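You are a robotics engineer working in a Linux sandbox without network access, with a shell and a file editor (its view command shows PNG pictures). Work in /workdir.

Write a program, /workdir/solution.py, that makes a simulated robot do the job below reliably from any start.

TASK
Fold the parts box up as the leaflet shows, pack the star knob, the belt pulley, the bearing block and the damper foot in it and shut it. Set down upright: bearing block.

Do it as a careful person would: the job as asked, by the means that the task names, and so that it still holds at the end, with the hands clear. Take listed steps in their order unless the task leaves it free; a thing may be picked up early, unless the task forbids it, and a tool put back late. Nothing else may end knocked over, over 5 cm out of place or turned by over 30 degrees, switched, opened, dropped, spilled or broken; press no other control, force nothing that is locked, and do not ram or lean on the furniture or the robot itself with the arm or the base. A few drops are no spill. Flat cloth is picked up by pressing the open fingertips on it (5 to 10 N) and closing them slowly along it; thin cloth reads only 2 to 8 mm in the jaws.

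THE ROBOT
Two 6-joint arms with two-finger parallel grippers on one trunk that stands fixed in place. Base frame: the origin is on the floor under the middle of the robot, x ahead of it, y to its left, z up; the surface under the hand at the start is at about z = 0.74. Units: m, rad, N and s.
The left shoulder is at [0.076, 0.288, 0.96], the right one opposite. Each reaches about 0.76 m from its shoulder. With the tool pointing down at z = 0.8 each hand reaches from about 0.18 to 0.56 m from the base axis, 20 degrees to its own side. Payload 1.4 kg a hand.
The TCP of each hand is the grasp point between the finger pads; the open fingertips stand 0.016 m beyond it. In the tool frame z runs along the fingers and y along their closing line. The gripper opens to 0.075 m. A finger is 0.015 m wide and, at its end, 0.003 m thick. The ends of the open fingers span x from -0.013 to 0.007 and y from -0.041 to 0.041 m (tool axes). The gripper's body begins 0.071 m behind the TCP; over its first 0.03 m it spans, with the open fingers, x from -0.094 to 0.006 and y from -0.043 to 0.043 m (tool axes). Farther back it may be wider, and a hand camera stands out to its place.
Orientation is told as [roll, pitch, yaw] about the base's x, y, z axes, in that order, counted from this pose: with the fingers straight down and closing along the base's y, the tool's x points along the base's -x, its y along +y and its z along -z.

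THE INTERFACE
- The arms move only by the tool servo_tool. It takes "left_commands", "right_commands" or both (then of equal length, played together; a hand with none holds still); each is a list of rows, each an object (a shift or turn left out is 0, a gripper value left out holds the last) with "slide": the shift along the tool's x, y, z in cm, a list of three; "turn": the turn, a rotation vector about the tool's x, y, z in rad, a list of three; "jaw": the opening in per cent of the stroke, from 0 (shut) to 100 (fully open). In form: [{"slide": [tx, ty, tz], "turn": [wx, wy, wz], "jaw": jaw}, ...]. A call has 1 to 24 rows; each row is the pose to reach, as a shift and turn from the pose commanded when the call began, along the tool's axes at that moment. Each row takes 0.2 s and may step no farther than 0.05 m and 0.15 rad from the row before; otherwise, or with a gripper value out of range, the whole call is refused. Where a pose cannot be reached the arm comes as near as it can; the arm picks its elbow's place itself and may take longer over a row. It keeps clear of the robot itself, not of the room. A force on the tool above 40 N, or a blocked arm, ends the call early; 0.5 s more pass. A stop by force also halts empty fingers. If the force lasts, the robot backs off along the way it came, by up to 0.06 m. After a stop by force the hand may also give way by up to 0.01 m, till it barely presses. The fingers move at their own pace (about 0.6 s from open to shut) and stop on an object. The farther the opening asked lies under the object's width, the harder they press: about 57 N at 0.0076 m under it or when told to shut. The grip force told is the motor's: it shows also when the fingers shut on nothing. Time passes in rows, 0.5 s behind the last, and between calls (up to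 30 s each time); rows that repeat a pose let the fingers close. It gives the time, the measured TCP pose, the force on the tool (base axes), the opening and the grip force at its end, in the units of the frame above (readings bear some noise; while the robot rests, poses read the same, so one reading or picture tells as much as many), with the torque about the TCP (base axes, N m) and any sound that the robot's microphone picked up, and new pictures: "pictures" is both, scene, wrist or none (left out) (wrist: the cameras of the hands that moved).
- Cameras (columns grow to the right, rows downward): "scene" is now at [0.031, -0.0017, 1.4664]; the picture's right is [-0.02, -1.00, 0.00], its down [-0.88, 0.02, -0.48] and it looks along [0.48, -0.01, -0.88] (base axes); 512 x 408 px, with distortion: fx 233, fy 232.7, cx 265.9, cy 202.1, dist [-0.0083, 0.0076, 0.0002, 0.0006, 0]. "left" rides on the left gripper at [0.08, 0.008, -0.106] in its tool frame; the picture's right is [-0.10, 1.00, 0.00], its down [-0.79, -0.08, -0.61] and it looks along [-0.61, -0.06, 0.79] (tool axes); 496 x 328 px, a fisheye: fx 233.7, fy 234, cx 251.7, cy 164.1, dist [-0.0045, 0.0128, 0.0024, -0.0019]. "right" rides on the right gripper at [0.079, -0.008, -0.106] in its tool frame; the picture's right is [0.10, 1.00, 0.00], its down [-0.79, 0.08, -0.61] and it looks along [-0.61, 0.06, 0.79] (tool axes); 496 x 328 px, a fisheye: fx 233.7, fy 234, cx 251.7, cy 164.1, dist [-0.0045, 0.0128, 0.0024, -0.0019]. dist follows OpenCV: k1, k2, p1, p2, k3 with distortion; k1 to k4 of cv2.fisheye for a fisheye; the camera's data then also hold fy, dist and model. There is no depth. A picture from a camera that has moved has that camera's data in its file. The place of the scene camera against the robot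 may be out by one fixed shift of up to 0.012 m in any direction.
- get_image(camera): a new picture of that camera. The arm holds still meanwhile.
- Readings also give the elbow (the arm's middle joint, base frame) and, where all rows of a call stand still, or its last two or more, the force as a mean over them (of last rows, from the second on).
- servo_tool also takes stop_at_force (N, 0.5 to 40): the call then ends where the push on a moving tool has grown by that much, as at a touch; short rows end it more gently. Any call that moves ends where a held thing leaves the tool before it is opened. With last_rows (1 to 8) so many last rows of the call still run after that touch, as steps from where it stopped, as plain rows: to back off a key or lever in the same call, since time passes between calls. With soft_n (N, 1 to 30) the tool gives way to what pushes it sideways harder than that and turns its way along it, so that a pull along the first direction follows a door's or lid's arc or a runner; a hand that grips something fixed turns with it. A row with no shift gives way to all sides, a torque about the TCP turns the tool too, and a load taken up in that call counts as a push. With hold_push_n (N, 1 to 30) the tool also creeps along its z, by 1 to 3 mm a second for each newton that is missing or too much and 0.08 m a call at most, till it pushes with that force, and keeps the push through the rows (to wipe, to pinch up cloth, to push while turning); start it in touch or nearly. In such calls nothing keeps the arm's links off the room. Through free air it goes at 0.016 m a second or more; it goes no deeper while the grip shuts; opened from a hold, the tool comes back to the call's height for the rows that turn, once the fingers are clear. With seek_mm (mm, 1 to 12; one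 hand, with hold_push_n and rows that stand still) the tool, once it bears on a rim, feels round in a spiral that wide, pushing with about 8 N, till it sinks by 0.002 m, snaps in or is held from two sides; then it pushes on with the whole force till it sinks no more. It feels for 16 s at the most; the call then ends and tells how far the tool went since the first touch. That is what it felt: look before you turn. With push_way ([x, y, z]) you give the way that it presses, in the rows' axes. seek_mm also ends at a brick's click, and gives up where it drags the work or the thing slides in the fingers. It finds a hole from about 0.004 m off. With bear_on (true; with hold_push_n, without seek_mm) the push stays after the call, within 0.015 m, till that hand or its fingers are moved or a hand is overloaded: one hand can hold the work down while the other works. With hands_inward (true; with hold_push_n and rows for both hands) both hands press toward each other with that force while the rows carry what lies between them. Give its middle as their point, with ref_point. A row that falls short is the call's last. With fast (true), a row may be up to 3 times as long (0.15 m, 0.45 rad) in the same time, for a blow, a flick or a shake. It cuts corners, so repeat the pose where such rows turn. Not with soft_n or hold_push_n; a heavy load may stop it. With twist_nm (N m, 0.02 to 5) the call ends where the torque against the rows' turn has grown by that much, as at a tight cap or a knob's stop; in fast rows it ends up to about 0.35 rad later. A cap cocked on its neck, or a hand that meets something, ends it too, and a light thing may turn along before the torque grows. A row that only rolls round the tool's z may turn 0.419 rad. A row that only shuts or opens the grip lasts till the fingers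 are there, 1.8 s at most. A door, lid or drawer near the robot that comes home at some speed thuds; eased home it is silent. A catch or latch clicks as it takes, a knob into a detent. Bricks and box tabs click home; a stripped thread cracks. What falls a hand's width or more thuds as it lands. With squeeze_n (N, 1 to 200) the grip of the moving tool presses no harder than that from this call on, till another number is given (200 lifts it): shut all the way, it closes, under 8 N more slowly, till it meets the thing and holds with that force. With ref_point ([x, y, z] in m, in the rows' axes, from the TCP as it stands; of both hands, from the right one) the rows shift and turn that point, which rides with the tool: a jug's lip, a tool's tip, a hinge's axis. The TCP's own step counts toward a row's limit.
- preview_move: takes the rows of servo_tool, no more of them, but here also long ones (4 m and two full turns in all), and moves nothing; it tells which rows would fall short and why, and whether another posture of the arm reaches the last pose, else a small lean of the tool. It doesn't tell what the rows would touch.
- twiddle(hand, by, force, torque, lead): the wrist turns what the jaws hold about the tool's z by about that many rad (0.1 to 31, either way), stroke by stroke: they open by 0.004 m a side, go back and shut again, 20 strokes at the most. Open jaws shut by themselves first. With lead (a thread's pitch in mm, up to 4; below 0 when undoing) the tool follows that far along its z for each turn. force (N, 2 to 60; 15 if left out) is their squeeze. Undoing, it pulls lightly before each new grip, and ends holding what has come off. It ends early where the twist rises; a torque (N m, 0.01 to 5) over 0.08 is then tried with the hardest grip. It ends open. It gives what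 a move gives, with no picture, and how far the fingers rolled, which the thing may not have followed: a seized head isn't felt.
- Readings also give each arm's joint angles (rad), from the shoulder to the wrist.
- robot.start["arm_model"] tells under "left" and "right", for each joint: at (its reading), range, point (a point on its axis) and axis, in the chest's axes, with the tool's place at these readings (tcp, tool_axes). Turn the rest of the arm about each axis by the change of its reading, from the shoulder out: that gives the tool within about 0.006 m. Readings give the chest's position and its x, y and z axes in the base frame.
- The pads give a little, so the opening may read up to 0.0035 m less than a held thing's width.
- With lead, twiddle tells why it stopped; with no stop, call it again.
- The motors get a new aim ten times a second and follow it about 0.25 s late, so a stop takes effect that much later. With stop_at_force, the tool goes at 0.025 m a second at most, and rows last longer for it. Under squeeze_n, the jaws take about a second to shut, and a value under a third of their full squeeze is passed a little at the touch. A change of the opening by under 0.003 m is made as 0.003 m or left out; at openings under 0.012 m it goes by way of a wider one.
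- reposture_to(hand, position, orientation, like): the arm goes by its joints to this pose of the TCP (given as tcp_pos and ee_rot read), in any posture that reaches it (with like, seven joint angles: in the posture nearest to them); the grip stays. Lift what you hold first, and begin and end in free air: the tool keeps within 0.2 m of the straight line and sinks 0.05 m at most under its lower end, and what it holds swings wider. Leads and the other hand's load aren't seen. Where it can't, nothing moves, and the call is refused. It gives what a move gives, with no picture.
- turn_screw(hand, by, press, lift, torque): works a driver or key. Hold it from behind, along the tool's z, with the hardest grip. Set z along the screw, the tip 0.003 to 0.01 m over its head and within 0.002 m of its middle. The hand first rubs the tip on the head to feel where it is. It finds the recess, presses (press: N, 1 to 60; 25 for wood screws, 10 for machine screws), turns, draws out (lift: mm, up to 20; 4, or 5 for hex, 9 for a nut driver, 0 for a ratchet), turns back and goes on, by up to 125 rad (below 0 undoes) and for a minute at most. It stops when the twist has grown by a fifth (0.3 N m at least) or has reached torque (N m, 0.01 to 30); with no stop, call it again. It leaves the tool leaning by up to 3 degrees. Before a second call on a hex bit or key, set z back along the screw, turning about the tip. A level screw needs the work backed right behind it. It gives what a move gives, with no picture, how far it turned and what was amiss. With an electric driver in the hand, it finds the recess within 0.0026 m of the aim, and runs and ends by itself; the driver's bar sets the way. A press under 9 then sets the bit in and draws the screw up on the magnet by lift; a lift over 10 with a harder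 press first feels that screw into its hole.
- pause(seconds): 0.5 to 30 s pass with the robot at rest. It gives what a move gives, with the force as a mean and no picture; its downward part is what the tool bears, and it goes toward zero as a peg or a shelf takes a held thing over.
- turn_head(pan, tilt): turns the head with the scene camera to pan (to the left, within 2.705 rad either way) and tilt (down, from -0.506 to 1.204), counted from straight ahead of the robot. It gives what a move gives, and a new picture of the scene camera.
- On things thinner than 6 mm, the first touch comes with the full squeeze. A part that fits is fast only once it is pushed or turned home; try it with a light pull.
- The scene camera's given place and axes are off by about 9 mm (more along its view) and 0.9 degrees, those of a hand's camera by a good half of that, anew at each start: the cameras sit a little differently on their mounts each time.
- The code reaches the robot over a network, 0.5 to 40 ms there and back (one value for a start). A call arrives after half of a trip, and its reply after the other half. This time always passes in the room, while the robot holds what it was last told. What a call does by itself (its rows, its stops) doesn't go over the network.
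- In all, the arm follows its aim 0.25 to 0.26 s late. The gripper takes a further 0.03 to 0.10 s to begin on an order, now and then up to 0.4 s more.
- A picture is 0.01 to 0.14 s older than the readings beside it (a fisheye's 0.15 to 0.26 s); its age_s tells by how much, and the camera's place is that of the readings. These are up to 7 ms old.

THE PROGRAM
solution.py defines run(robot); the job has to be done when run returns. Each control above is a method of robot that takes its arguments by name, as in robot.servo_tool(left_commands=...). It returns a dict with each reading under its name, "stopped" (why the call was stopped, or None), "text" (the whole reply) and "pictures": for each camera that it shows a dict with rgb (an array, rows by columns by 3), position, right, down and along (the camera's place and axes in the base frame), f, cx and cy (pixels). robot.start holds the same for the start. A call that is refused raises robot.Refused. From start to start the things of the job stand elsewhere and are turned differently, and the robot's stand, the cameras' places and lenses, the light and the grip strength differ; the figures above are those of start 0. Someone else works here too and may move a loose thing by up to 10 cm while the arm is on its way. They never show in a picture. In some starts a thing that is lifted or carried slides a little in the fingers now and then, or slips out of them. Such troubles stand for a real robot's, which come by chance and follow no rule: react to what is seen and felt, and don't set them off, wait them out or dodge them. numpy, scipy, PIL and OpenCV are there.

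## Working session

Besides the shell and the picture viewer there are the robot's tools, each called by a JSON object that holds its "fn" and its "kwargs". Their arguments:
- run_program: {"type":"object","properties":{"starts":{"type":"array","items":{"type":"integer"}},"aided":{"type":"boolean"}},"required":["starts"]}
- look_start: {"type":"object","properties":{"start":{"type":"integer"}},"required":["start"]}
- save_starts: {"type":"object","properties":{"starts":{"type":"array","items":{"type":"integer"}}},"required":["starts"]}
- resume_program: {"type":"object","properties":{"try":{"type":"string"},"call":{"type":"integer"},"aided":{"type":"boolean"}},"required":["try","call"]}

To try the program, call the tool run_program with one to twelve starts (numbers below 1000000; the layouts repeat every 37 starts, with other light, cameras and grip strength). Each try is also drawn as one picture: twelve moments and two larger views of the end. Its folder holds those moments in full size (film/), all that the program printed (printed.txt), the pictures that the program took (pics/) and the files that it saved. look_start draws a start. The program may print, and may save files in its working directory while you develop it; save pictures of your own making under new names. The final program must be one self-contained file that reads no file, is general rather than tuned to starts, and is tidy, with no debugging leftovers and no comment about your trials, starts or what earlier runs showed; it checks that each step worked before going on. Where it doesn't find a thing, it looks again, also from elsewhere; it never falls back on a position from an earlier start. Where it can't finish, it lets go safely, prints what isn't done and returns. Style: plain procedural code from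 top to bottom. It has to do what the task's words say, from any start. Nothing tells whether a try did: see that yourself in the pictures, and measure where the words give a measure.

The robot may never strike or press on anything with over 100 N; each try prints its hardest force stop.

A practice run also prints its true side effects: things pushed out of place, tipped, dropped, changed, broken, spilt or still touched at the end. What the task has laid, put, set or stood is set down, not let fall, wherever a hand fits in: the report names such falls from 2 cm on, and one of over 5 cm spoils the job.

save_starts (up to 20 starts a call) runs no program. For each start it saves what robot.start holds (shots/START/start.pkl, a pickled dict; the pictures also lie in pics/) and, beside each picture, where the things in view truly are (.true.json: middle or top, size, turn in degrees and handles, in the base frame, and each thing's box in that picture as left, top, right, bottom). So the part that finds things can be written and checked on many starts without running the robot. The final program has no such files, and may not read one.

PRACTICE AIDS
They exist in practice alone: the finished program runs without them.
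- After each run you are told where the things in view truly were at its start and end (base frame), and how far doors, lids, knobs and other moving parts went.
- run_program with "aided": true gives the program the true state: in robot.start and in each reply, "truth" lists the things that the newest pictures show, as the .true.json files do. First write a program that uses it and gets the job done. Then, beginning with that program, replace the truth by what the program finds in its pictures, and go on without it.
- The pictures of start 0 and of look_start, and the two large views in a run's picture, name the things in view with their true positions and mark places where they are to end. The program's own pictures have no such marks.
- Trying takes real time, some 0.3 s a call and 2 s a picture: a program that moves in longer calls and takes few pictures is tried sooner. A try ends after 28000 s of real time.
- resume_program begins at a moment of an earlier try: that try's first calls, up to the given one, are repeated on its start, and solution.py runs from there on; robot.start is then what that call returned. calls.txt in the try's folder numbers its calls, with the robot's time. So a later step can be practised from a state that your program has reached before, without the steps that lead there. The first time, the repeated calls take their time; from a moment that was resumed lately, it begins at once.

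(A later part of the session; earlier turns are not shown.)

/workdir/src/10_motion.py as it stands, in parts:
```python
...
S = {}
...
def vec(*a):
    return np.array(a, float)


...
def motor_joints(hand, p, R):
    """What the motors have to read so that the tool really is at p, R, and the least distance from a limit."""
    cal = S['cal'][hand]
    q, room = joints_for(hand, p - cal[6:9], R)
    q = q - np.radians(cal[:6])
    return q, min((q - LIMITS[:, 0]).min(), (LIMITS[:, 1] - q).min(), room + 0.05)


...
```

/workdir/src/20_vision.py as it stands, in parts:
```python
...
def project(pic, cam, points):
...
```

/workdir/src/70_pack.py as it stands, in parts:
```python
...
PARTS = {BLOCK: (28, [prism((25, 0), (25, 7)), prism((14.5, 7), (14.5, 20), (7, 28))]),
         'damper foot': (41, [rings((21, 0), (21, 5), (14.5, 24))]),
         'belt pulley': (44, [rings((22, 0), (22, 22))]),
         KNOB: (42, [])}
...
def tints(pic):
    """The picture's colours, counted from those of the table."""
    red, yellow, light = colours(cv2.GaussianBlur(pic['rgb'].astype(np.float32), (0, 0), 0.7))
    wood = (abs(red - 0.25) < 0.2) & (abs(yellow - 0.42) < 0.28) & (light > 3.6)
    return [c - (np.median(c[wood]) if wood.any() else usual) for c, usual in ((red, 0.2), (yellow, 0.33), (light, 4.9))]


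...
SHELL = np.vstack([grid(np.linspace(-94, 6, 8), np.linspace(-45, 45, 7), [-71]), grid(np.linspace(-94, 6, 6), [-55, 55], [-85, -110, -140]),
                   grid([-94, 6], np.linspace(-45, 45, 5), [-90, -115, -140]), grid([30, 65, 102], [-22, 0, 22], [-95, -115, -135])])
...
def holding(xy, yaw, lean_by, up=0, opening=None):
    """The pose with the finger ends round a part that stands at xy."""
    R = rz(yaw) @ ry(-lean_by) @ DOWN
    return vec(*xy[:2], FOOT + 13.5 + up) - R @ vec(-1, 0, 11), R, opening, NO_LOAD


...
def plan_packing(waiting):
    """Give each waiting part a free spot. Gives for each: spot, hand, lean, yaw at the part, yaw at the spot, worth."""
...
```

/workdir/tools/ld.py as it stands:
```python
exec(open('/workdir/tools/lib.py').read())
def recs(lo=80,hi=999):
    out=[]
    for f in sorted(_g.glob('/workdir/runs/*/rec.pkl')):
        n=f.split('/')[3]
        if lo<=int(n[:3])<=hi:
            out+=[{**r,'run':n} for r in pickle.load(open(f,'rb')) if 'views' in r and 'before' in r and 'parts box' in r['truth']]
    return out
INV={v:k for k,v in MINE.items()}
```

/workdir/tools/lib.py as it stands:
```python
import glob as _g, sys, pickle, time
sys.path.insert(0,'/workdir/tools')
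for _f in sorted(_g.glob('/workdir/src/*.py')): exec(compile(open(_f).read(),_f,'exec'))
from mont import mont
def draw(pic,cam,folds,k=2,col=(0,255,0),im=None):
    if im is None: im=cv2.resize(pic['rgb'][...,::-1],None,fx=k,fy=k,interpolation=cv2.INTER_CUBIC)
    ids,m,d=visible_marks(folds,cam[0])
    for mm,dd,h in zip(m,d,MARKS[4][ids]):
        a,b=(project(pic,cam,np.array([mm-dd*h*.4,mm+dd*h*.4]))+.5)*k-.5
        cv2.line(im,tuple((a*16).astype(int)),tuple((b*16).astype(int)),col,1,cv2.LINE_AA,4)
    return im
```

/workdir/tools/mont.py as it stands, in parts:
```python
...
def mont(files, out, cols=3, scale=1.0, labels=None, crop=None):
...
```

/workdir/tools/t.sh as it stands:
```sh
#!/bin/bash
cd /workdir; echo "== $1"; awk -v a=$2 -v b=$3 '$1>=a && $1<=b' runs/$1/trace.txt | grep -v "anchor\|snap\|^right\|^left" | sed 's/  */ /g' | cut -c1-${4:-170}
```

{"fn": "run_program", "kwargs": {"starts": [74,75,77,79,81,83], "aided": true}}

```text
start 74: the program ran to its end; ended at 868 s after 380 calls; force stops 0; side effects: none; picture: runs/105_start74/film.png
truly, at the start (base frame, m): parts box middle [0.47, 0.082, 0.741], turned -119.0 degrees; star knob middle [0.35, -0.131, 0.756], turned -101.0 degrees; parts box inside top [0.471, 0.082, 0.743], turned -119.0 degrees; belt pulley middle [0.336, -0.201, 0.755], turned -101.0 degrees; bearing block middle [0.446, -0.15, 0.758], turned -11.0 degrees; damper foot middle [0.432, -0.22, 0.756], turned -101.0 degrees; parts box right front ear middle [0.334, 0.035, 0.741], turned to -0.0 degrees (shut 90.0, open 0.0); parts box inner wall middle [0.346, 0.153, 0.741], turned to 0.0 degrees (shut 90.0, open 0.0); parts box right side middle [0.417, -0.012, 0.741], turned to 0.0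 degrees (shut 90.0, open 0.0); parts box wall top middle [0.367, 0.14, 0.741], turned to -0.0 degrees (shut 90.0, open 0.0); order tray middle [0.392, -0.176, 0.747], turned -101.0 degrees; parts box front wall middle [0.389, 0.128, 0.741], turned to -0.0 degrees (shut 90.0, open 0.0); parts box right back ear middle [0.498, -0.057, 0.741], turned to 0.0 degrees (shut 90.0, open 0.0); parts box left front ear middle [0.44, 0.223, 0.741], turned to -0.0 degrees (shut 90.0, open 0.0); blue t-shirt middle [0.488, -0.449, 0.777], its own corners (two of the hem, then the upper outer ends) [[0.464, -0.478, 0.745], [0.475, -0.419, 0.745], [0.458, -0.36, 0.745], [0.534, -0.495, 0.745]], the middle of its top edge [0.502, -0.422, 0.804], 19% lying open; parts box back wall middle [0.551, 0.037, 0.741], turned to -0.0 degrees (shut 90.0, open 0.0)
truly, at the end (base frame, m): parts box inside top [0.39, 0.078, 0.743], turned -87.0 degrees; folded blue t-shirt middle [0.455, 0.495, 0.771], turned -89.0 degrees; blue t-shirt middle [0.488, -0.449, 0.777], its own corners (two of the hem, then the upper outer ends) [[0.464, -0.478, 0.745], [0.475, -0.419, 0.745], [0.458, -0.36, 0.745], [0.534, -0.495, 0.745]], the middle of its top edge [0.502, -0.422, 0.804], 19% lying open; folded blue t-shirt middle [0.465, 0.499, 0.75], turned -91.0 degrees; shirt basket middle [0.48, -0.44, 0.77], turned -90.0 degrees; order tray middle [0.392, -0.175, 0.747], turned -101.0 degrees; parts box left side middle [0.385, 0.164, 0.763], turned to 90.4 degrees (shut 90.0, open 0.0); parts box left lid wing middle [0.388, 0.161, 0.765], turned to 87.6 degrees (shut 90.0, open 0.0); parts box wall top middle [0.32, 0.075, 0.785], turned to 88.5 degrees (shut 90.0, open 0.0)
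truly, parts that move: parts box right front ear turns from 90 (shut) to 0 (open) degrees: -0 at the start, -29.6 to 147.2 on the way, 89.5 at the end; parts box inner wall turns from 90 (shut) to 0 (open) degrees: 0 at the start, 0 to 108.9 on the way, 89 at the end; parts box right side turns from 90 (shut) to 0 (open) degrees: 0 at the start, 0 to 147 on the way, 89.6 at the end; parts box wall top turns from 90 (shut) to 0 (open) degrees: -0 at the start, -0 to 97.5 on the way, 88.5 at the end; parts box front wall turns from 90 (shut) to 0 (open) degrees: -0 at the start, -0 to 90.8 on the way, 89.3 at the end; parts box right back ear turns from 90 (shut) to 0 (open) degrees: 0 at the start, -29.6 to 145.2 on the way, 89.5 at the end; parts box left front ear turns from 90 (shut) to 0 (open) degrees: -0 at the start, -26.2 to 147.5 on the way, 89.6 at the end; parts box back wall turns from 90 (shut) to 0 (open) degrees: -0 at the start, -0.9 to 90.6 on the way, 89.8 at the end
drag [12  5 -1]; err [-5.6 -1.8 -0.7] edge 254 taken -99
62:; 73:RS13; 84:LS12; 93:LS85 LBE-11 LFE-11; 102:RS86 RBE-13 RFE-13; 113:RS78 RFE86; 124:LS77 LFE87; 139:RS86 LS85 FW21; 156:FW89 IW89 WT90; 171:LBE87; 186:RBE85 LS90; 233:BW40 LID14 LW62 RW62 FL60; packing: the belt pulley is not between the fingers
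272:bel r-20 [0 0] ; 293:sta r12 [ 1 -2] ; 311:bea r36 [-7 14] ; 332:dam r28 [1 4] ; 336:; 348:; 379:BW90 LID93 LW88 RW88(96) FL87; The box is folded, packed and shut.

start 75: the program ran to its end; ended at 964 s after 417 calls; force stops 10, the hardest at 50 N; side effects: none; picture: runs/105_start75/film.png
truly, at the start (base frame, m): parts box middle [0.495, 0.146, 0.741], turned 1.0 degrees; star knob middle [0.307, -0.128, 0.756], turned -88.0 degrees; parts box inside top [0.495, 0.147, 0.743], turned 1.0 degrees; belt pulley middle [0.31, -0.2, 0.755], turned -88.0 degrees; bearing block middle [0.405, -0.124, 0.758], turned 2.0 degrees; damper foot middle [0.408, -0.196, 0.756], turned -88.0 degrees; order tray middle [0.359, -0.162, 0.747], turned -88.0 degrees; parts box left front ear middle [0.389, 0.049, 0.741], turned to -0.0 degrees (shut 90.0, open 0.0); parts box left side middle [0.387, 0.144, 0.741], turned to 0.0 degrees (shut 90.0, open 0.0); blue t-shirt middle [0.438, -0.399, 0.777], its own corners (two of the hem, then the upper outer ends) [[0.414, -0.428, 0.745], [0.425, -0.369, 0.745], [0.408, -0.31, 0.745], [0.484, -0.445, 0.745]], the middle of its top edge [0.452, -0.372, 0.804], 19% lying open; shirt basket middle [0.43, -0.39, 0.77], turned -90.0 degrees; parts box left back ear middle [0.386, 0.237, 0.741], turned to 0.0 degrees (shut 90.0, open 0.0); parts box inner wall middle [0.498, 0.003, 0.741], turned to 0.0 degrees (shut 90.0, open 0.0); parts box front wall middle [0.497, 0.052, 0.741], turned to -0.0 degrees (shut 90.0, open 0.0); parts box wall top middle [0.497, 0.028, 0.741], turned to -0.0 degrees (shut 90.0, open 0.0); parts box back wall middle [0.494, 0.239, 0.741], turned to -0.0 degrees (shut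 90.0, open 0.0)
truly, at the end (base frame, m): parts box middle [0.361, 0.075, 0.741], turned -77.0 degrees; star knob middle [0.307, -0.128, 0.756], turned -88.0 degrees; parts box inside top [0.363, 0.075, 0.743], turned -77.0 degrees; belt pulley middle [0.339, -0.188, 0.755], turned -87.0 degrees; bearing block middle [0.405, -0.124, 0.758], turned 2.0 degrees; damper foot middle [0.408, -0.196, 0.756], turned -88.0 degrees; folded blue t-shirt middle [0.405, 0.545, 0.771], turned -89.0 degrees; blue t-shirt middle [0.44, -0.398, 0.776], its own corners (two of the hem, then the upper outer ends) [[0.416, -0.426, 0.745], [0.427, -0.367, 0.745], [0.411, -0.308, 0.745], [0.485, -0.443, 0.745]], the middle of its top edge [0.454, -0.371, 0.803], 19% lying open; folded blue t-shirt middle [0.415, 0.549, 0.75], turned -91.0 degrees; shirt basket middle [0.432, -0.388, 0.77], turned -91.0 degrees; parts box left side middle [0.341, 0.159, 0.763], turned to 91.5 degrees (shut 90.0, open 0.0); order tray middle [0.359, -0.162, 0.747], turned -88.0 degrees; parts box left lid wing middle [0.486, 0.196, 0.823], turned to 60.9 degrees (shut 90.0, open 0.0); parts box left back ear middle [0.414, 0.15, 0.762], turned to 88.6 degrees (shut 90.0, open 0.0)
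truly, parts that move: parts box left front ear turns from 90 (shut) to 0 (open) degrees: -0 at the start, -29.8 to 145.8 on the way, 89.6 at the end; parts box left side turns from 90 (shut) to 0 (open) degrees: 0 at the start, 0 to 147 on the way, 91.5 at the end; parts box left back ear turns from 90 (shut) to 0 (open) degrees: 0 at the start, -29.7 to 150.8 on the way, 88.6 at the end; parts box inner wall turns from 90 (shut) to 0 (open) degrees: 0 at the start, 0 to 108.6 on the way, 88.3 at the end; parts box front wall turns from 90 (shut) to 0 (open) degrees: -0 at the start, -0 to 90.7 on the way, 89.3 at the end; parts box wall top turns from 90 (shut) to 0 (open) degrees: -0 at the start, -0 to 97.6 on the way, 90.7 at the end; parts box back wall turns from 90 (shut) to 0 (open) degrees: -0 at the start, -0.9 to 79 on the way, 38.9 at the end; parts box left lid wing turns from 90 (shut) to 0 (open) degrees: 0 at the start, 0 to 111.1 on the way, 60.9 at the end
drag [10 14  5]; drag [3 9 9]; drag [-3  5  1]; err [-0.1 -4.1 -0.3] edge 218 taken -90
76:; 87:RS13; 98:LS12; 107:LS86 LBE-13 LFE-13; 116:RS88 RBE-22(-15) RFE-22; 127:RS80 RFE86; 138:LS77 LFE86; 153:RS88 LS86 FW20; 173:FW89 IW88 WT91; 188:LBE89; 204:RBE84(88); 251:LS92 BW38 LW61 RW62 FL63; packing: stopped in row 4 (right hand): the force on the tool passed its limit at 50 N (the readings are from after the stop); the commanded pose is now the measured one
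packing: stopped in row 4 (right hand): the force on the tool passed its limit at 44 N (the readings are from after the stop); the commanded pose is now the measured one
packing: stopped in row 2 (right hand): the force on the tool passed its limit at 40 N (the readings are from after the stop); the commanded pose is now the measured one
packing: stopped in row 1 (right hand): the force on the tool passed its limit at 44 N (the readings are from after the stop); the commanded pose is now the measured one
packing: stopped in row 2 (right hand): the force on the tool passed its limit at 40 N (the readings are from after the stop); the commanded pose is now the measured one
packing: stopped in row 4 (right hand): the force on the tool passed its limit at 43 N (the readings are from after the stop); the commanded pose is now the measured one
packing: stopped in row 4 (right hand): the force on the tool passed its limit at 41 N (the readings are from after the stop); the commanded pose is now the measured one
packing: stopped in row 4 (right hand): the force on the tool passed its limit at 44 N (the readings are from after the stop); the commanded pose is now the measured one
packing: stopped in row 4 (right hand): the force on the tool passed its limit at 42 N (the readings are from after the stop); the commanded pose is now the measured one
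packing: stopped in row 4 (right hand): the force on the tool passed its limit at 40 N (the readings are from after the stop); the commanded pose is now the measured one
Stopped, as not all parts are packed. Not done: packing, shutting.

start 77: the program ran to its end; ended at 904 s after 388 calls; force stops 0; side effects: none; picture: runs/105_start77/film.png
truly, at the start (base frame, m): parts box middle [0.294, 0.037, 0.741], turned -89.0 degrees; star knob middle [0.437, -0.212, 0.756], turned 103.0 degrees; parts box inside top [0.296, 0.037, 0.743], turned -89.0 degrees; belt pulley middle [0.421, -0.142, 0.755], turned 103.0 degrees; bearing block middle [0.342, -0.235, 0.758], turned -167.0 degrees; damper foot middle [0.325, -0.164, 0.756], turned 103.0 degrees; parts box front wall middle [0.201, 0.035, 0.741], turned to -0.0 degrees (shut 90.0, open 0.0); parts box wall top middle [0.176, 0.035, 0.741], turned to -0.0 degrees (shut 90.0, open 0.0); parts box left side middle [0.292, 0.145, 0.741], turned to 0.0 degrees (shut 90.0, open 0.0); order tray middle [0.38, -0.188, 0.747], turned 103.0 degrees; parts box inner wall middle [0.151, 0.034, 0.741], turned to -0.0 degrees (shut 90.0, open 0.0); parts box left front ear middle [0.197, 0.143, 0.741], turned to -0.0 degrees (shut 90.0, open 0.0); parts box right side middle [0.296, -0.072, 0.741], turned to 0.0 degrees (shut 90.0, open 0.0); parts box back wall middle [0.387, 0.038, 0.741], turned to -0.0 degrees (shut 90.0, open 0.0); parts box right front ear middle [0.201, -0.073, 0.741], turned to -0.0 degrees (shut 90.0, open 0.0); blue t-shirt middle [0.388, -0.449, 0.777], its own corners (two of the hem, then the upper outer ends) [[0.364, -0.478, 0.745], [0.375, -0.419, 0.745],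 [0.358, -0.36, 0.745], [0.434, -0.495, 0.745]], the middle of its top edge [0.402, -0.422, 0.804], 19% lying open
truly, at the end (base frame, m): parts box inside top [0.378, 0.079, 0.743], turned -86.0 degrees; folded blue t-shirt middle [0.355, 0.495, 0.771], turned -89.0 degrees; blue t-shirt middle [0.388, -0.449, 0.777], its own corners (two of the hem, then the upper outer ends) [[0.364, -0.478, 0.745], [0.375, -0.419, 0.745], [0.358, -0.36, 0.745], [0.434, -0.495, 0.745]], the middle of its top edge [0.402, -0.422, 0.804], 19% lying open; shirt basket middle [0.38, -0.44, 0.77], turned -90.0 degrees; folded blue t-shirt middle [0.365, 0.499, 0.75], turned -91.0 degrees; order tray middle [0.385, -0.19, 0.747], turned 104.0 degrees; parts box left side middle [0.371, 0.165, 0.763], turned to 89.8 degrees (shut 90.0, open 0.0); parts box left lid wing middle [0.374, 0.161, 0.767], turned to 87.5 degrees (shut 90.0, open 0.0); parts box wall top middle [0.308, 0.074, 0.785], turned to 89.5 degrees (shut 90.0, open 0.0)
truly, parts that move: parts box front wall turns from 90 (shut) to 0 (open) degrees: -0 at the start, -0 to 90.8 on the way, 89.3 at the end; parts box wall top turns from 90 (shut) to 0 (open) degrees: -0 at the start, -0 to 97.5 on the way, 89.5 at the end; parts box left side turns from 90 (shut) to 0 (open) degrees: 0 at the start, 0 to 146.5 on the way, 89.8 at the end; parts box inner wall turns from 90 (shut) to 0 (open) degrees: -0 at the start, -0 to 102.8 on the way, 89.5 at the end; parts box left front ear turns from 90 (shut) to 0 (open) degrees: -0 at the start, -27.9 to 148.7 on the way, 89.5 at the end; parts box right side turns from 90 (shut) to 0 (open) degrees: 0 at the start, 0 to 145.4 on the way, 90 at the end; parts box back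 wall turns from 90 (shut) to 0 (open) degrees: -0 at the start, -0.8 to 90.6 on the way, 89.9 at the end; parts box right front ear turns from 90 (shut) to 0 (open) degrees: -0 at the start, -26 to 146.4 on the way, 89.5 at the end
drag [-25   6  -2]; drag [-9  6  0]; err [ 4.9 -7.  -0.8] edge 188 taken -108
69:; 80:; 91:RS13; 102:LS12; 111:LS85 LBE-12 LFE-12; 120:RS85 RBE-11 RFE-11; 131:RS76 RFE86; 142:LS75 LFE87; 157:RS85 LS86 FW20; 177:FW89 IW90 WT91; 192:RS90 LBE92; 207:RBE86(90); 254:LS92 BW36 LID10 LW61 RW61 FL63; 278:bel r-20 [-1 -1] ; 299:sta r0 [-1 -2] ; 318:dam l36 [4 5] ; 340:bea r28 [0 4] ; 344:; 356:; 387:BW90 LID91 LW88 RW88 FL89; The box is folded, packed and shut.

start 79: the program ran to its end; ended at 825 s after 361 calls; force stops 0; side effects: none; picture: runs/105_start79/film.png
truly, at the start (base frame, m): parts box middle [0.302, 0.289, 0.741], turned -108.0 degrees; star knob middle [0.417, 0.046, 0.756], turned -98.0 degrees; parts box inside top [0.304, 0.288, 0.743], turned -108.0 degrees; belt pulley middle [0.407, -0.026, 0.755], turned -98.0 degrees; bearing block middle [0.514, 0.032, 0.758], turned -8.0 degrees; damper foot middle [0.504, -0.039, 0.756], turned -98.0 degrees; blue t-shirt middle [0.388, -0.249, 0.777], its own corners (two of the hem, then the upper outer ends) [[0.364, -0.278, 0.745], [0.375, -0.219, 0.745], [0.358, -0.16, 0.745], [0.434, -0.295, 0.745]], the middle of its top edge [0.402, -0.222, 0.804], 19% lying open; shirt basket middle [0.38, -0.24, 0.77], turned -90.0 degrees; parts box right side middle [0.269, 0.186, 0.741], turned to 0.0 degrees (shut 90.0, open 0.0); parts box back wall middle [0.391, 0.26, 0.741], turned to -0.0 degrees (shut 90.0, open 0.0); parts box right back ear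 middle [0.357, 0.158, 0.741], turned to 0.0 degrees (shut 90.0, open 0.0); parts box front wall middle [0.213, 0.318, 0.741], turned to -0.0 degrees (shut 90.0, open 0.0); parts box right front ear middle [0.178, 0.216, 0.741], turned to -0.0 degrees (shut 90.0, open 0.0); parts box wall top middle [0.19, 0.325, 0.741], turned to -0.0 degrees (shut 90.0, open 0.0); parts box left side middle [0.335, 0.392, 0.741], turned to 0.0 degrees (shut 90.0, open 0.0); parts box lid middle [0.474, 0.233, 0.741], turned to -0.0 degrees (shut 90.0, open 0.0)
truly, at the end (base frame, m): parts box middle [0.365, 0.217, 0.741], turned -73.0 degrees; star knob middle [0.417, 0.046, 0.756], turned -98.0 degrees; parts box inside top [0.367, 0.218, 0.743], turned -73.0 degrees; belt pulley middle [0.353, 0.172, 0.754], turned -38.0 degrees; bearing block middle [0.514, 0.032, 0.758], turned -8.0 degrees; damper foot middle [0.4, 0.188, 0.755], turned -23.0 degrees; parts box left side middle [0.34, 0.299, 0.763], turned to 91.7 degrees (shut 90.0, open 0.0); parts box left lid wing middle [0.482, 0.348, 0.823], turned to 59.7 degrees (shut 90.0, open 0.0); folded blue t-shirt middle [0.355, 0.695, 0.771], turned -89.0 degrees; parts box left back ear middle [0.413, 0.296, 0.762], turned to 87.6 degrees (shut 90.0, open 0.0); blue t-shirt middle [0.388, -0.249, 0.777], its own corners (two of the hem, then the upper outer ends) [[0.364, -0.278, 0.745], [0.375, -0.219, 0.745], [0.358, -0.16, 0.745], [0.434, -0.295, 0.745]], the middle of its top edge [0.402, -0.222, 0.804], 19% lying open; parts box wall top middle [0.3, 0.197, 0.785], turned to 87.9 degrees (shut 90.0, open 0.0); folded blue t-shirt middle [0.365, 0.7, 0.75], turned -91.0 degrees; parts box front wall middle [0.297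, 0.196, 0.763], turned to 89.3 degrees (shut 90.0, open 0.0); shirt basket middle [0.38, -0.24, 0.77], turned -90.0 degrees; parts box back wall middle [0.45, 0.243, 0.755], turned to 37.7 degrees (shut 90.0, open 0.0)
truly, parts that move: parts box right side turns from 90 (shut) to 0 (open) degrees: 0 at the start, 0 to 142.5 on the way, 91.1 at the end; parts box back wall turns from 90 (shut) to 0 (open) degrees: -0 at the start, -0.8 to 77.5 on the way, 37.7 at the end; parts box right back ear turns from 90 (shut) to 0 (open) degrees: 0 at the start, -18.2 to 148.4 on the way, 87.1 at the end; parts box front wall turns from 90 (shut) to 0 (open) degrees: -0 at the start, -0 to 91.8 on the way, 89.3 at the end; parts box right front ear turns from 90 (shut) to 0 (open) degrees: -0 at the start, -18.2 to 145.7 on the way, 89.6 at the end; parts box wall top turns from 90 (shut) to 0 (open) degrees: -0 at the start, -0 to 87.9 on the way, 87.9 at the end; parts box left side turns from 90 (shut) to 0 (open) degrees: 0 at the start, 0 to 145.4 on the way, 91.7 at the end; parts box lid turns from 90 (shut) to 0 (open) degrees: -0 at the start, -0 to 11.5 on the way, 1.9 at the end
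miss r 1; miss r 2; miss r 4; drag [-15  16  -8]; drag [1 3 0]; miss r 7; err [-6.2 -1.8  0. ] edge 185 taken 93
67:; 78:RS13; 89:LS12; 98:LS85 LBE-10 LFE-10; 107:RS83 RBE-5 RFE-6; 118:RS76 RFE86; 129:LS77 LFE83; 144:RS83 LS85 FW22; 164:RS89 LFE90 FW89 IW91 WT88; 179:LBE87; 194:RBE87 LS90; 241:BW37 LW60 RW62 FL61; 264:dam l36 [-1  1] ; 285:bel l12 [ 1 -2] ; packing: the bearing block was not seen
packing: the bearing block was not seen
packing: the bearing block was not seen
packing: the bearing block was not seen
packing: the bearing block was not seen
packing: the bearing block was not seen
packing: the bearing block was not seen
packing: the bearing block was not seen
Stopped, as not all parts are packed. Not done: packing, shutting.

start 81: the program ran to its end; ended at 848 s after 367 calls; force stops 0; side effects: none; picture: runs/105_start81/film.png
truly, at the start (base frame, m): parts box middle [0.404, 0.179, 0.741], turned -92.0 degrees; star knob middle [0.298, -0.075, 0.756], turned -74.0 degrees; parts box inside top [0.405, 0.179, 0.743], turned -92.0 degrees; belt pulley middle [0.318, -0.144, 0.755], turned -74.0 degrees; bearing block middle [0.392, -0.048, 0.758], turned 16.0 degrees; damper foot middle [0.412, -0.117, 0.756], turned -74.0 degrees; parts box right front ear middle [0.305, 0.074, 0.741], turned to -0.0 degrees (shut 90.0, open 0.0); parts box front wall middle [0.31, 0.182, 0.741], turned to -0.0 degrees (shut 90.0, open 0.0); parts box wall top middle [0.286, 0.183, 0.741], turned to -0.0 degrees (shut 90.0, open 0.0); parts box inner wall middle [0.261, 0.183, 0.741], turned to 0.0 degrees (shut 90.0, open 0.0); order tray middle [0.356, -0.096, 0.747], turned -74.0 degrees; parts box right side middle [0.4, 0.071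, 0.741], turned to 0.0 degrees (shut 90.0, open 0.0); blue t-shirt middle [0.388, -0.349, 0.777], its own corners (two of the hem, then the upper outer ends) [[0.364, -0.378, 0.745], [0.375, -0.319, 0.745], [0.358, -0.26, 0.745], [0.434, -0.395, 0.745]], the middle of its top edge [0.402, -0.322, 0.804], 19% lying open; shirt basket middle [0.38, -0.34, 0.77], turned -90.0 degrees; parts box left front ear middle [0.312, 0.29, 0.741], turned to -0.0 degrees (shut 90.0, open 0.0); parts box right back ear middle [0.493, 0.068, 0.741], turned to 0.0 degrees (shut 90.0, open 0.0)
truly, at the end (base frame, m): parts box inside top [0.384, 0.108, 0.743], turned -86.0 degrees; folded blue t-shirt middle [0.355, 0.595, 0.771], turned -89.0 degrees; blue t-shirt middle [0.388, -0.349, 0.777], its own corners (two of the hem, then the upper outer ends) [[0.364, -0.378, 0.745], [0.375, -0.319, 0.745], [0.358, -0.26, 0.745], [0.434, -0.395, 0.745]], the middle of its top edge [0.402, -0.322, 0.804], 19% lying open; shirt basket middle [0.38, -0.34, 0.77], turned -90.0 degrees; folded blue t-shirt middle [0.365, 0.599, 0.75], turned -91.0 degrees; parts box left side middle [0.376, 0.194, 0.763], turned to 90.1 degrees (shut 90.0, open 0.0); parts box left lid wing middle [0.379, 0.191, 0.765], turned to 87.5 degrees (shut 90.0, open 0.0); parts box wall top middle [0.314, 0.103, 0.785], turned to 88.1 degrees (shut 90.0, open 0.0); parts box front wall middle [0.311, 0.103, 0.763], turned to 89.3 degrees (shut 90.0, open 0.0); parts box lid middle [0.387, 0.109, 0.781], turned to 92.4 degrees (shut 90.0, open 0.0)
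truly, parts that move: parts box right front ear turns from 90 (shut) to 0 (open) degrees: -0 at the start, -27.9 to 151.2 on the way, 89.5 at the end; parts box front wall turns from 90 (shut) to 0 (open) degrees: -0 at the start, -0 to 90.7 on the way, 89.3 at the end; parts box wall top turns from 90 (shut) to 0 (open) degrees: -0 at the start, -0 to 97.7 on the way, 88.1 at the end; parts box inner wall turns from 90 (shut) to 0 (open) degrees: 0 at the start, 0 to 104.5 on the way, 89.3 at the end; parts box right side turns from 90 (shut) to 0 (open) degrees: 0 at the start, 0 to 146.6 on the way, 89.7 at the end; parts box left front ear turns from 90 (shut) to 0 (open) degrees: -0 at the start, -27.9 to 144.3 on the way, 89.5 at the end; parts box right back ear turns from 90 (shut) to 0 (open) degrees: 0 at the start, -27.9 to 149.6 on the way, 89.8 at the end; parts box left side turns from 90 (shut) to 0 (open) degrees: 0 at the start, 0 to 146.3 on the way, 90.1 at the end
drag [-5  6  1]; err [ 3.2 -6.  -1.2] edge 199 taken -6
61:; 72:RS13; 83:LS11; 92:LS85 LBE-12 LFE-12; 101:RS86 RBE-12 RFE-12; 112:RS78 RFE89; 123:LS77 LFE85; 138:RS86 LS86 FW22; 158:LFE90 FW89 IW89 WT90; 173:LBE90; 188:RBE88; 235:LS92 BW40 LW58 RW62 FL63; 258:dam r12 [0 3] ; 280:bea l36 [ 2 -3] ; 298:sta l0 [ 0 -4] ; 319:bel l36 [-1 -1] ; 323:; 335:; 366:BW91 LID92 LW88 RW88 FL88; The box is folded, packed and shut.

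start 83: the program ran to its end; ended at 896 s after 380 calls; force stops 0; side effects: none; picture: runs/105_start83/film.png
truly, at the start (base frame, m): parts box middle [0.455, 0.271, 0.741], turned -22.0 degrees; star knob middle [0.38, 0.009, 0.756], turned -89.0 degrees; parts box inside top [0.456, 0.273, 0.743], turned -22.0 degrees; belt pulley middle [0.382, -0.063, 0.755], turned -89.0 degrees; bearing block middle [0.478, 0.012, 0.758], turned 1.0 degrees; damper foot middle [0.48, -0.06, 0.756], turned -89.0 degrees; parts box left front ear middle [0.319, 0.224, 0.741], turned to -0.0 degrees (shut 90.0, open 0.0); parts box front wall middle [0.42, 0.185, 0.741], turned to -0.0 degrees (shut 90.0, open 0.0); parts box wall top middle [0.411, 0.162, 0.741], turned to -0.0 degrees (shut 90.0, open 0.0); parts box inner wall middle [0.401, 0.139, 0.741], turned to 0.0 degrees (shut 90.0, open 0.0); parts box left side middle [0.355, 0.312, 0.741], turned to 0.0 degrees (shut 90.0, open 0.0); order tray middle [0.431, -0.025, 0.747], turned -89.0 degrees; parts box left back ear middle [0.39, 0.398, 0.741], turned to 0.0 degrees (shut 90.0, open 0.0); parts box right front ear middle [0.519, 0.142, 0.741], turned to -0.0 degrees (shut 90.0, open 0.0); parts box back wall middle [0.49, 0.358, 0.741], turned to -0.0 degrees (shut 90.0, open 0.0); parts box right side middle [0.555, 0.23, 0.741], turned to 0.0 degrees (shut 90.0, open 0.0)
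truly, at the end (base frame, m): parts box inside top [0.401, 0.153, 0.743], turned -88.0 degrees; folded blue t-shirt middle [0.455, 0.645, 0.771], turned -89.0 degrees; parts box left side middle [0.396, 0.24, 0.763], turned to 89.7 degrees (shut 90.0, open 0.0); parts box left lid wing middle [0.399, 0.236, 0.766], turned to 87.5 degrees (shut 90.0, open 0.0); folded blue t-shirt middle [0.465, 0.65, 0.75], turned -91.0 degrees; blue t-shirt middle [0.488, -0.299, 0.777], its own corners (two of the hem, then the upper outer ends) [[0.464, -0.328, 0.745], [0.475, -0.269, 0.745], [0.458, -0.21, 0.745], [0.534, -0.345, 0.745]], the middle of its top edge [0.502, -0.272, 0.804], 19% lying open; parts box wall top middle [0.331, 0.151, 0.785], turned to 87.6 degrees (shut 90.0, open 0.0); shirt basket middle [0.48, -0.29, 0.77], turned -90.0 degrees; parts box front wall middle [0.328, 0.151, 0.763], turned to 89.3 degrees (shut 90.0, open 0.0); parts box lid flap middle [0.338, 0.151, 0.763], turned to 88.7 degrees (shut 90.0, open 0.0); parts box lid middle [0.404, 0.153, 0.782], turned to 91.6 degrees (shut 90.0, open 0.0); parts box back wall middle [0.471, 0.156, 0.763], turned to 90.2 degrees (shut 90.0, open 0.0)
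truly, parts that move: parts box left front ear turns from 90 (shut) to 0 (open) degrees: -0 at the start, -25.8 to 141.5 on the way, 89.5 at the end; parts box front wall turns from 90 (shut) to 0 (open) degrees: -0 at the start, -0 to 90.9 on the way, 89.3 at the end; parts box wall top turns from 90 (shut) to 0 (open) degrees: -0 at the start, -0 to 97.9 on the way, 87.6 at the end; parts box inner wall turns from 90 (shut) to 0 (open) degrees: 0 at the start, 0 to 109.9 on the way, 90 at the end; parts box left side turns from 90 (shut) to 0 (open) degrees: 0 at the start, 0 to 145.3 on the way, 89.7 at the end; parts box left back ear turns from 90 (shut) to 0 (open) degrees: 0 at the start, -25.7 to 152.7 on the way, 89.7 at the end; parts box right front ear turns from 90 (shut) to 0 (open) degrees: -0 at the start, -27.9 to 149.5 on the way, 89.5 at the end; parts box back wall turns from 90 (shut) to 0 (open) degrees: -0 at the start, -2.4 to 90.6 on the way, 90.2 at the end
miss r 0; miss r 1; miss r 2; miss r 3; miss r 0; miss r 1; drag [12  7 12]; drag [13  4  0]; miss r 7; err [-16.2   5.6   0.8] edge 250 taken 54
86:; 97:RS14; 108:RS18 LS12; 117:LS85 LBE-10 LFE-10; 126:RS85 RBE-12 RFE-12; 137:RS77 RFE88; 148:LS78 LFE83; 163:RS86 LS85(90) FW20; 180:LFE90 FW89 IW90 WT89; 195:LBE90; 210:RBE84 LS90; 257:BW40 LID14 LW60 RW60 FL57; 277:bea l20 [3 4] ; 296:bel l0 [-3 -7] ; 314:dam l28 [0 2] ; 332:sta l12 [-1 -3] ; 336:; 348:; 379:RBE90 BW90 LID92 LW88 RW87 FL89 s0.41; The box is folded, packed and shut.
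```

```bash
cd /workdir; tools/t.sh 105_start75 252 285 150; tools/t.sh 105_start79 242 244 150; tools/t.sh 105_start79 286 305 150;  tools/t.sh 105_start74 234 260 150; tools/t.sh 105_start74 294 311 150
```

```text
== 105_start75
252 travel<park:3 L[-421,-56,204] e-1,0,0 F0,0,0 g74 R[496,-262,204] e0,-2,1 F-2,-2,-2 g75 
253 survey_parts:13 
253 see bearing block 0.80 [9.5 0.1] -8
253 see damper foot 0.83 [12.2 -1. ] 
253 see belt pulley 0.77 [11.6 -1.2] 
253 see star knob 0.98 [10.9 0.6] 
254 travel<peek:4 R[258,-101,82] e-1,-1,0 F0,0,1 g64 
255 settle<peek:5 R[258,-101,82] e0,0,-1 F-1,-3,1 g64 
256 see belt pulley 0.98 [-3.8 1.8] 
257 travel<peek:4 R[252,-116,82] e1,0,0 F0,-1,1 g64 
258 settle<peek:5 R[252,-116,82] e0,0,-1 F0,-1,0 g64 
259 see belt pulley 0.98 [-4.7 2.2] 
260 take_part:18 R[252,-117,26] e0,0,5 F2,4,18 g64 
261 settle<take_part:19 R[252,-117,26] e0,-2,3 F2,5,26 g64 
262 take_part:20 R[252,-117,13] e1,-9,18 F0,2,13 g55 STOP stopped in row 4 (right hand): the force on the tool passed its limit 
263 jaws<let_go:6 L[-422,-55,204] e0,-1,-0 F1,-1,-0 g74 R[252,-126,30] e0,0,-0 F0,4,17 g55 
264 let_go:9 R[266,-115,103] e1,1,-5 F1,1,-2 g56 
267 travel<park:3 L[-421,-56,204] e0,-2,0 F-1,2,1 g74 R[496,-262,204] e-1,0,-1 F1,0,-1 g56 
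268 survey_parts:13 
268 see bearing block 0.83 [10. -0.6] -11
268 see damper foot 0.83 [12.2 -1.2] 
268 see belt pulley 0.78 [11.3 -1.7] 
268 see star knob 0.99 [10.8 0.7] 
269 travel<peek:4 R[258,-70,82] e0,1,-0 F-1,0,2 g64 
270 settle<peek:5 R[258,-70,82] e0,0,-0 F1,-2,1 g64 
271 see belt pulley 0.97 [-0. -1.3] 
272 travel<peek:4 R[252,-80,94] e0,0,1 F-1,3,-0 g64 
273 travel<peek:4 R[250,-82,82] e0,0,1 F1,0,1 g64 
274 settle<peek:5 R[250,-82,82] e-1,-1,-1 F-1,-2,0 g64 
275 see belt pulley 0.96 [-2.3 1.4] 
276 take_part:18 R[247,-84,26] e0,0,1 F0,-1,9 g63 
277 settle<take_part:19 R[247,-84,26] e0,-1,1 F0,-2,12 g63 
278 take_part:20 R[247,-84,13] e-1,-1,14 F1,-1,15 g56 STOP stopped in row 4 (right hand): the force on the tool passed its limit 
279 jaws<let_go:6 L[-422,-58,204] e0,-1,-0 F-1,2,1 g74 R[246,-84,26] e0,0,0 F2,4,13 g56 
280 let_go:9 R[263,-83,99] e-1,-4,-1 F0,1,-1 g56 
283 travel<park:3 L[-421,-56,204] e-1,-1,0 F0,0,-0 g74 R[496,-262,204] e0,0,-0 F1,0,-0 g56 
284 survey_parts:13 
284 see bearing block 0.82 [ 9.8 -0.4] -11
284 see damper foot 0.83 [12.2 -1.2] 
284 see belt pulley 0.76 [12.1 -1.2] 
284 see star knob 0.97 [10.9 0.6] 
285 travel<peek:4 R[258,-69,82] e-1,0,-0 F1,-1,2 g64 
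== 105_start79
242 travel<park:3 L[-286,-64,204] e-2,1,0 F0,-2,-1 g75 R[611,-345,204] e-1,0,1 F-1,-1,-1 g75 box d0,-3,-1 
243 survey_parts:13 box d0,-3,-1 
243 see bearing block 0.67 [-226.3 605.1] 2
243 see damper foot 0.83 [0.1 6. ] 
243 see belt pulley 0.67 [-1.8 6.4] 
243 see star knob 1.00 [-1.3 6. ] 
244 travel<peek:4 L[281,57,81] e2,-2,-1 F-2,-1,1 g60 box d0,-3,-1 
== 105_start79
286 travel<peek:4 L[-425,48,81] e0,2,1 F-1,0,2 g48 box d0,-3,-1 
287 settle<peek:5 L[-425,48,81] e0,0,-1 F2,-1,0 g48 box d0,-3,-1 
288 see bearing block 0 True
289 jaws<let_go:6 L[-424,49,80] e0,0,-2 F1,-1,-0 g48 R[610,-345,205] e1,-2,-0 F-2,0,-1 g75 box d0,-3,-1 
290 let_go:9 L[-425,49,155] e0,1,-1 F1,-2,-1 g48 box d0,-3,-1 
293 travel<park:3 L[-286,-64,204] e2,-1,-1 F-1,2,1 g48 R[611,-345,204] e-1,0,-0 F-2,-1,0 g75 box d0,-3,-1 
294 survey_parts:13 box d0,-3,-1 
294 see bearing block 0.72 [-228.4 602.5] 38
294 see star knob 1.00 [-1.4 5.9] 
295 travel<peek:4 L[-421,47,81] e0,0,-0 F0,-1,1 g48 box d0,-3,-1 
296 settle<peek:5 L[-421,47,81] e0,0,-0 F0,2,0 g48 box d0,-3,-1 
297 see bearing block 0 True
298 jaws<let_go:6 L[-421,47,80] e0,1,-1 F1,0,1 g48 R[610,-345,204] e0,0,-0 F0,-1,-0 g75 box d0,-3,-1 
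299 let_go:9 L[-421,47,155] e0,0,-2 F1,0,-1 g48 box d0,-3,-1 
302 travel<park:3 L[-286,-64,204] e0,-1,1 F-1,2,1 g48 R[611,-345,204] e0,0,0 F-1,0,0 g75 box d0,-3,-1 
303 survey_parts:13 box d0,-3,-1 
303 see bearing block 0.69 [-229.9 605.8] 62
303 see star knob 1.00 [-1.5 6. ] 
304 travel<peek:4 L[-425,47,81] e0,0,-0 F1,1,1 g48 box d0,-3,-1 
305 settle<peek:5 L[-425,47,81] e0,0,-0 F1,1,1 g48 box d0,-3,-1 
== 105_start74
234 travel<park:3 L[-418,-59,204] e-1,0,1 F0,-1,-2 g75 R[499,-262,204] e-1,-1,-1 F-1,-1,-1 g75 box d1,-2,-0 
235 survey_parts:13 box d1,-2,-0 
235 see bearing block 0.75 [ 0.3 -7.7] -10
235 see damper foot 0.81 [-0.7 -9.9] 
235 see belt pulley 0.77 [-4.9 -8.4] 
235 see star knob 0.83 [-3.9 -5.3] 
236 travel<peek:4 R[268,-98,82] e0,0,-1 F-1,-3,0 g64 box d1,-2,-0 
237 settle<peek:5 R[268,-98,82] e0,1,-1 F1,1,-1 g64 box d1,-2,-0 
238 see belt pulley 0.96 [-4.6 0.7] 
239 travel<peek:4 R[259,-96,82] e0,1,1 F1,0,2 g64 box d1,-2,-0 
240 settle<peek:5 R[259,-96,82] e-1,1,-0 F-1,-3,-0 g64 box d1,-2,-0 
241 see belt pulley 0.95 [-4.7 1. ] 
242 take_part:18 R[259,-96,26] e-1,0,1 F1,-1,3 g64 box d1,-2,-0 
243 settle<take_part:19 R[259,-96,26] e0,0,1 F-1,-2,5 g64 box d1,-2,-0 
244 take_part:20 R[259,-96,13] e-10,5,11 F4,-2,16 g57 box d1,-2,-0 
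245 jaws<take_part:21 R[259,-96,13] e-15,3,12 F1,0,14 g0 box d1,-2,-0 
246 jaws<let_go:6 L[-419,-58,205] e0,-1,-0 F0,-1,-1 g75 R[244,-94,25] e-1,0,0 F3,1,15 g0 box d1,-2,-0 
247 let_go:9 R[265,-93,97] e7,-2,-11 F0,1,-1 g0 box d1,-2,-0 
250 travel<park:3 L[-418,-59,204] e-1,-1,-0 F-1,2,1 g75 R[499,-262,204] e0,0,-0 F-2,-2,-0 g0 box d1,-2,-0 
251 survey_parts:13 box d1,-2,-0 
251 see bearing block 0.75 [ 0.3 -8.7] -10
251 see damper foot 0.81 [-0.7 -9.9] 
251 see belt pulley 0.71 [-3.2 -8.2] 
251 see star knob 0.76 [-4.1 -6.3] 
252 travel<peek:4 R[264,-76,82] e0,0,-0 F1,0,1 g64 box d1,-2,-0 
253 settle<peek:5 R[264,-76,82] e0,0,-0 F0,-1,1 g64 box d1,-2,-0 
254 see belt pulley 0.95 [-2.6 1.4] 
255 travel<peek:4 R[255,-73,82] e-1,0,0 F0,0,1 g64 box d1,-2,-0 
256 settle<peek:5 R[255,-73,82] e-1,0,0 F0,0,0 g64 box d1,-2,-0 
257 see belt pulley 0.95 [-2.4 1.5] 
258 take_part:18 R[255,-73,26] e0,0,1 F0,0,1 g64 box d1,-2,-0 
259 settle<take_part:19 R[255,-73,26] e-1,-1,-1 F0,-1,1 g64 box d1,-2,-0 
260 take_part:20 R[255,-73,13] e0,0,0 F0,0,2 g57 box d1,-2,-0 
== 105_start74
294 travel<peek:4 R[243,27,81] e1,-2,-1 F1,0,2 g48 box d1,-2,-0 
295 settle<peek:5 R[243,27,81] e0,0,-1 F0,-3,1 g48 box d1,-2,-0 
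296 see bearing block 0.93 [-2.2 -3. ] -1
297 take_part:18 R[237,25,25] e-1,0,-0 F-1,-2,2 g48 box d1,-2,-0 
298 settle<take_part:19 R[237,25,25] e0,0,-1 F0,0,2 g48 box d1,-2,-0 
299 take_part:20 R[237,25,12] e-1,0,1 F0,0,2 g40 box d1,-2,-0 
300 jaws<take_part:21 R[237,25,12] e0,0,1 F0,0,2 g29 box d1,-2,-0 
301 pack_part:5 R[237,25,71] e0,-1,2 F1,2,-1 g29 box d1,-2,-0 
302 travel<pack_part:6 R[-42,29,71] e0,-1,0 F3,-3,-0 g29 box d1,-2,-0 
303 settle<pack_part:7 R[-42,29,71] e-1,2,1 F-1,1,0 g29 box d1,-2,-0 
304 pack_part:8 R[-42,29,22] e0,2,1 F2,-3,4 g29 box d1,-2,-0 
305 settle<pack_part:9 R[-42,29,22] e-1,2,1 F2,-2,3 g29 box d1,-2,-0 
306 pack_part:10 R[-42,29,11] e-4,8,10 F2,-4,13 g29 box d1,-2,-0 
307 jaws<pack_part:15 R[-42,29,11] e-2,5,5 F1,-1,5 g39 box d1,-2,-0 
308 pack_part:16 R[-42,29,81] e1,1,-1 F0,0,-0 g39 box d1,-2,-0 
309 travel<peek:4 R[-42,29,81] e2,-1,-1 F4,-3,0 g75 box d1,-2,-0 
310 settle<peek:5 R[-42,29,81] e-1,0,-1 F3,-2,-0 g75 box d1,-2,-0 
311 see bearing block 0.95 [3.5 3.8] -2
```

View /workdir/runs/105_start75/film.png

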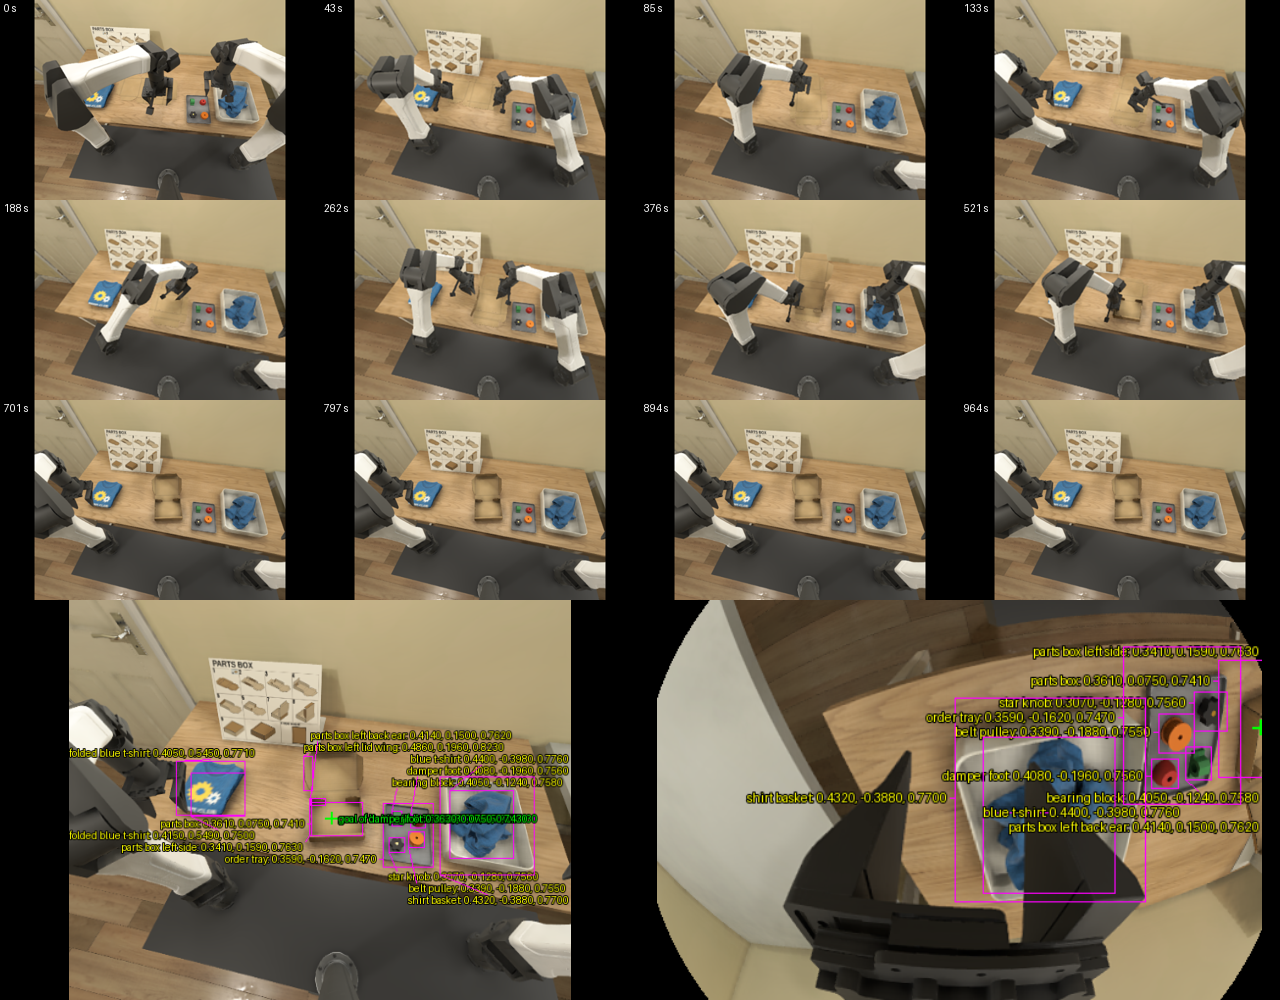

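```bash
cd /workdir && cat > tools/p7.py <<'E'
exec(open('/workdir/tools/ld.py').read())
def load(run,calls):
    R=pickle.load(open(f'/workdir/runs/{run}/rec.pkl','rb')); r=[r for r in R if r['calls']==calls and 'state' in r][0]
    S.clear(); S.update(r['state']); return R
if __name__=='__main__':
    R=load('105_start75',251)
    t=[r for r in R if r['tag']=='scene'][-1]['truth']; print({k:(v['centre'],v.get('size')) for k,v in t.items() if 'box' not in k})
    S['parts']={n:vec(*(vec(*t[n]['centre'][:2])*1000+S['err'][:2]),t[n]['yaw']) for n in PARTS}; S['packed']={}
    P=plan_packing(list(PARTS))
    for n,p in P.items(): print(n,p)
    _,hand,lb,yaw,_,_=P['belt pulley']; p=holding(S['parts']['belt pulley'],yaw,lb,13,64); pts=p[0]+SHELL@p[1].T
    print(pts[np.argsort(pts[:,2])[:5]]-[0,0,740]); print(np.degrees(motor_joints(hand,*p[:2])[0]))
    R=load('105_start79',241)
    r=[r for r in R if r['tag']=='part' and r['calls']==243][0]; pic=r['pic']; red,yel,li=tints(pic)
    uv=project(pic,r['cam'],vec(*r['truth']['centre'])*1000).astype(int); print(uv)
    im=pic['rgb'][...,::-1].copy(); m=(red<-.42); b=im.copy(); b[m]=(255,0,255); b[m&(yel>-.25)]=(0,255,0)
    mont([im[60:300],b[60:300]],'/workdir/v/a.png',2,1.8,['',''])
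    print(np.round(100*red[uv[1]-4:uv[1]+5:2,uv[0]-8:uv[0]+9:2]),np.round(100*yel[uv[1]-4:uv[1]+5:2,uv[0]-8:uv[0]+9:2]))
E
python tools/p7.py
```

```text
{'star knob': ([0.307, -0.128, 0.756], [0.044, 0.04, 0.024]), 'belt pulley': ([0.339, -0.188, 0.755], [0.044, 0.044, 0.022]), 'bearing block': ([0.405, -0.124, 0.758], [0.05, 0.026, 0.028]), 'damper foot': ([0.408, -0.196, 0.756], [0.042, 0.042, 0.024]), 'folded blue t-shirt': ([0.415, 0.549, 0.75], [0.189, 0.229, 0.021]), 'blue t-shirt': ([0.44, -0.398, 0.776], None), 'shirt basket': ([0.432, -0.388, 0.77], [0.23, 0.29, 0.06]), 'order tray': ([0.359, -0.162, 0.747], [0.15, 0.2, 0.014])}
bearing block (0, 'right', 36, np.float64(92.0), 30, np.float64(39.45656519774466))
damper foot (1, 'right', 28, 315, 0, np.float64(39.924195647583474))
belt pulley (2, 'right', -20, 120, 315, np.float64(35.84756095239737))
star knob (3, 'right', 0, 315, 15, np.float64(36.24497164790398))
[[ 320.1  -69.6   75.2]
 [ 307.1  -77.1   75.2]
 [ 281.2  -92.1   75.2]
 [ 294.2  -84.6   75.2]
 [ 255.2 -107.1   75.2]]
[ 40.3  28.6 126.   28.7 107.5 -79.8]
[287 188]
[[  0.  -9. -15. -19. -16. -13. -12. -10.  -6.]
 [ -4. -14. -29. -45. -41. -30. -17. -11. -11.]
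 [ -7. -17. -43. -64. -64. -51. -23. -12. -10.]
 [-12. -22. -53. -73. -69. -51. -21. -11. -11.]
 [-10. -24. -64. -76. -67. -40. -15. -10. -11.]] [[-14. -25. -22. -20. -22. -23. -24. -23. -20.]
 [-20. -23. -10.   2.  -0. -10. -21. -25. -25.]
 [-25. -20.   2.  18.  19.   9. -15. -26. -27.]
 [-24. -16.  10.  26.  23.  12. -17. -25. -27.]
 [-25. -15.  17.  30.  24.   2. -22. -25. -26.]]
```

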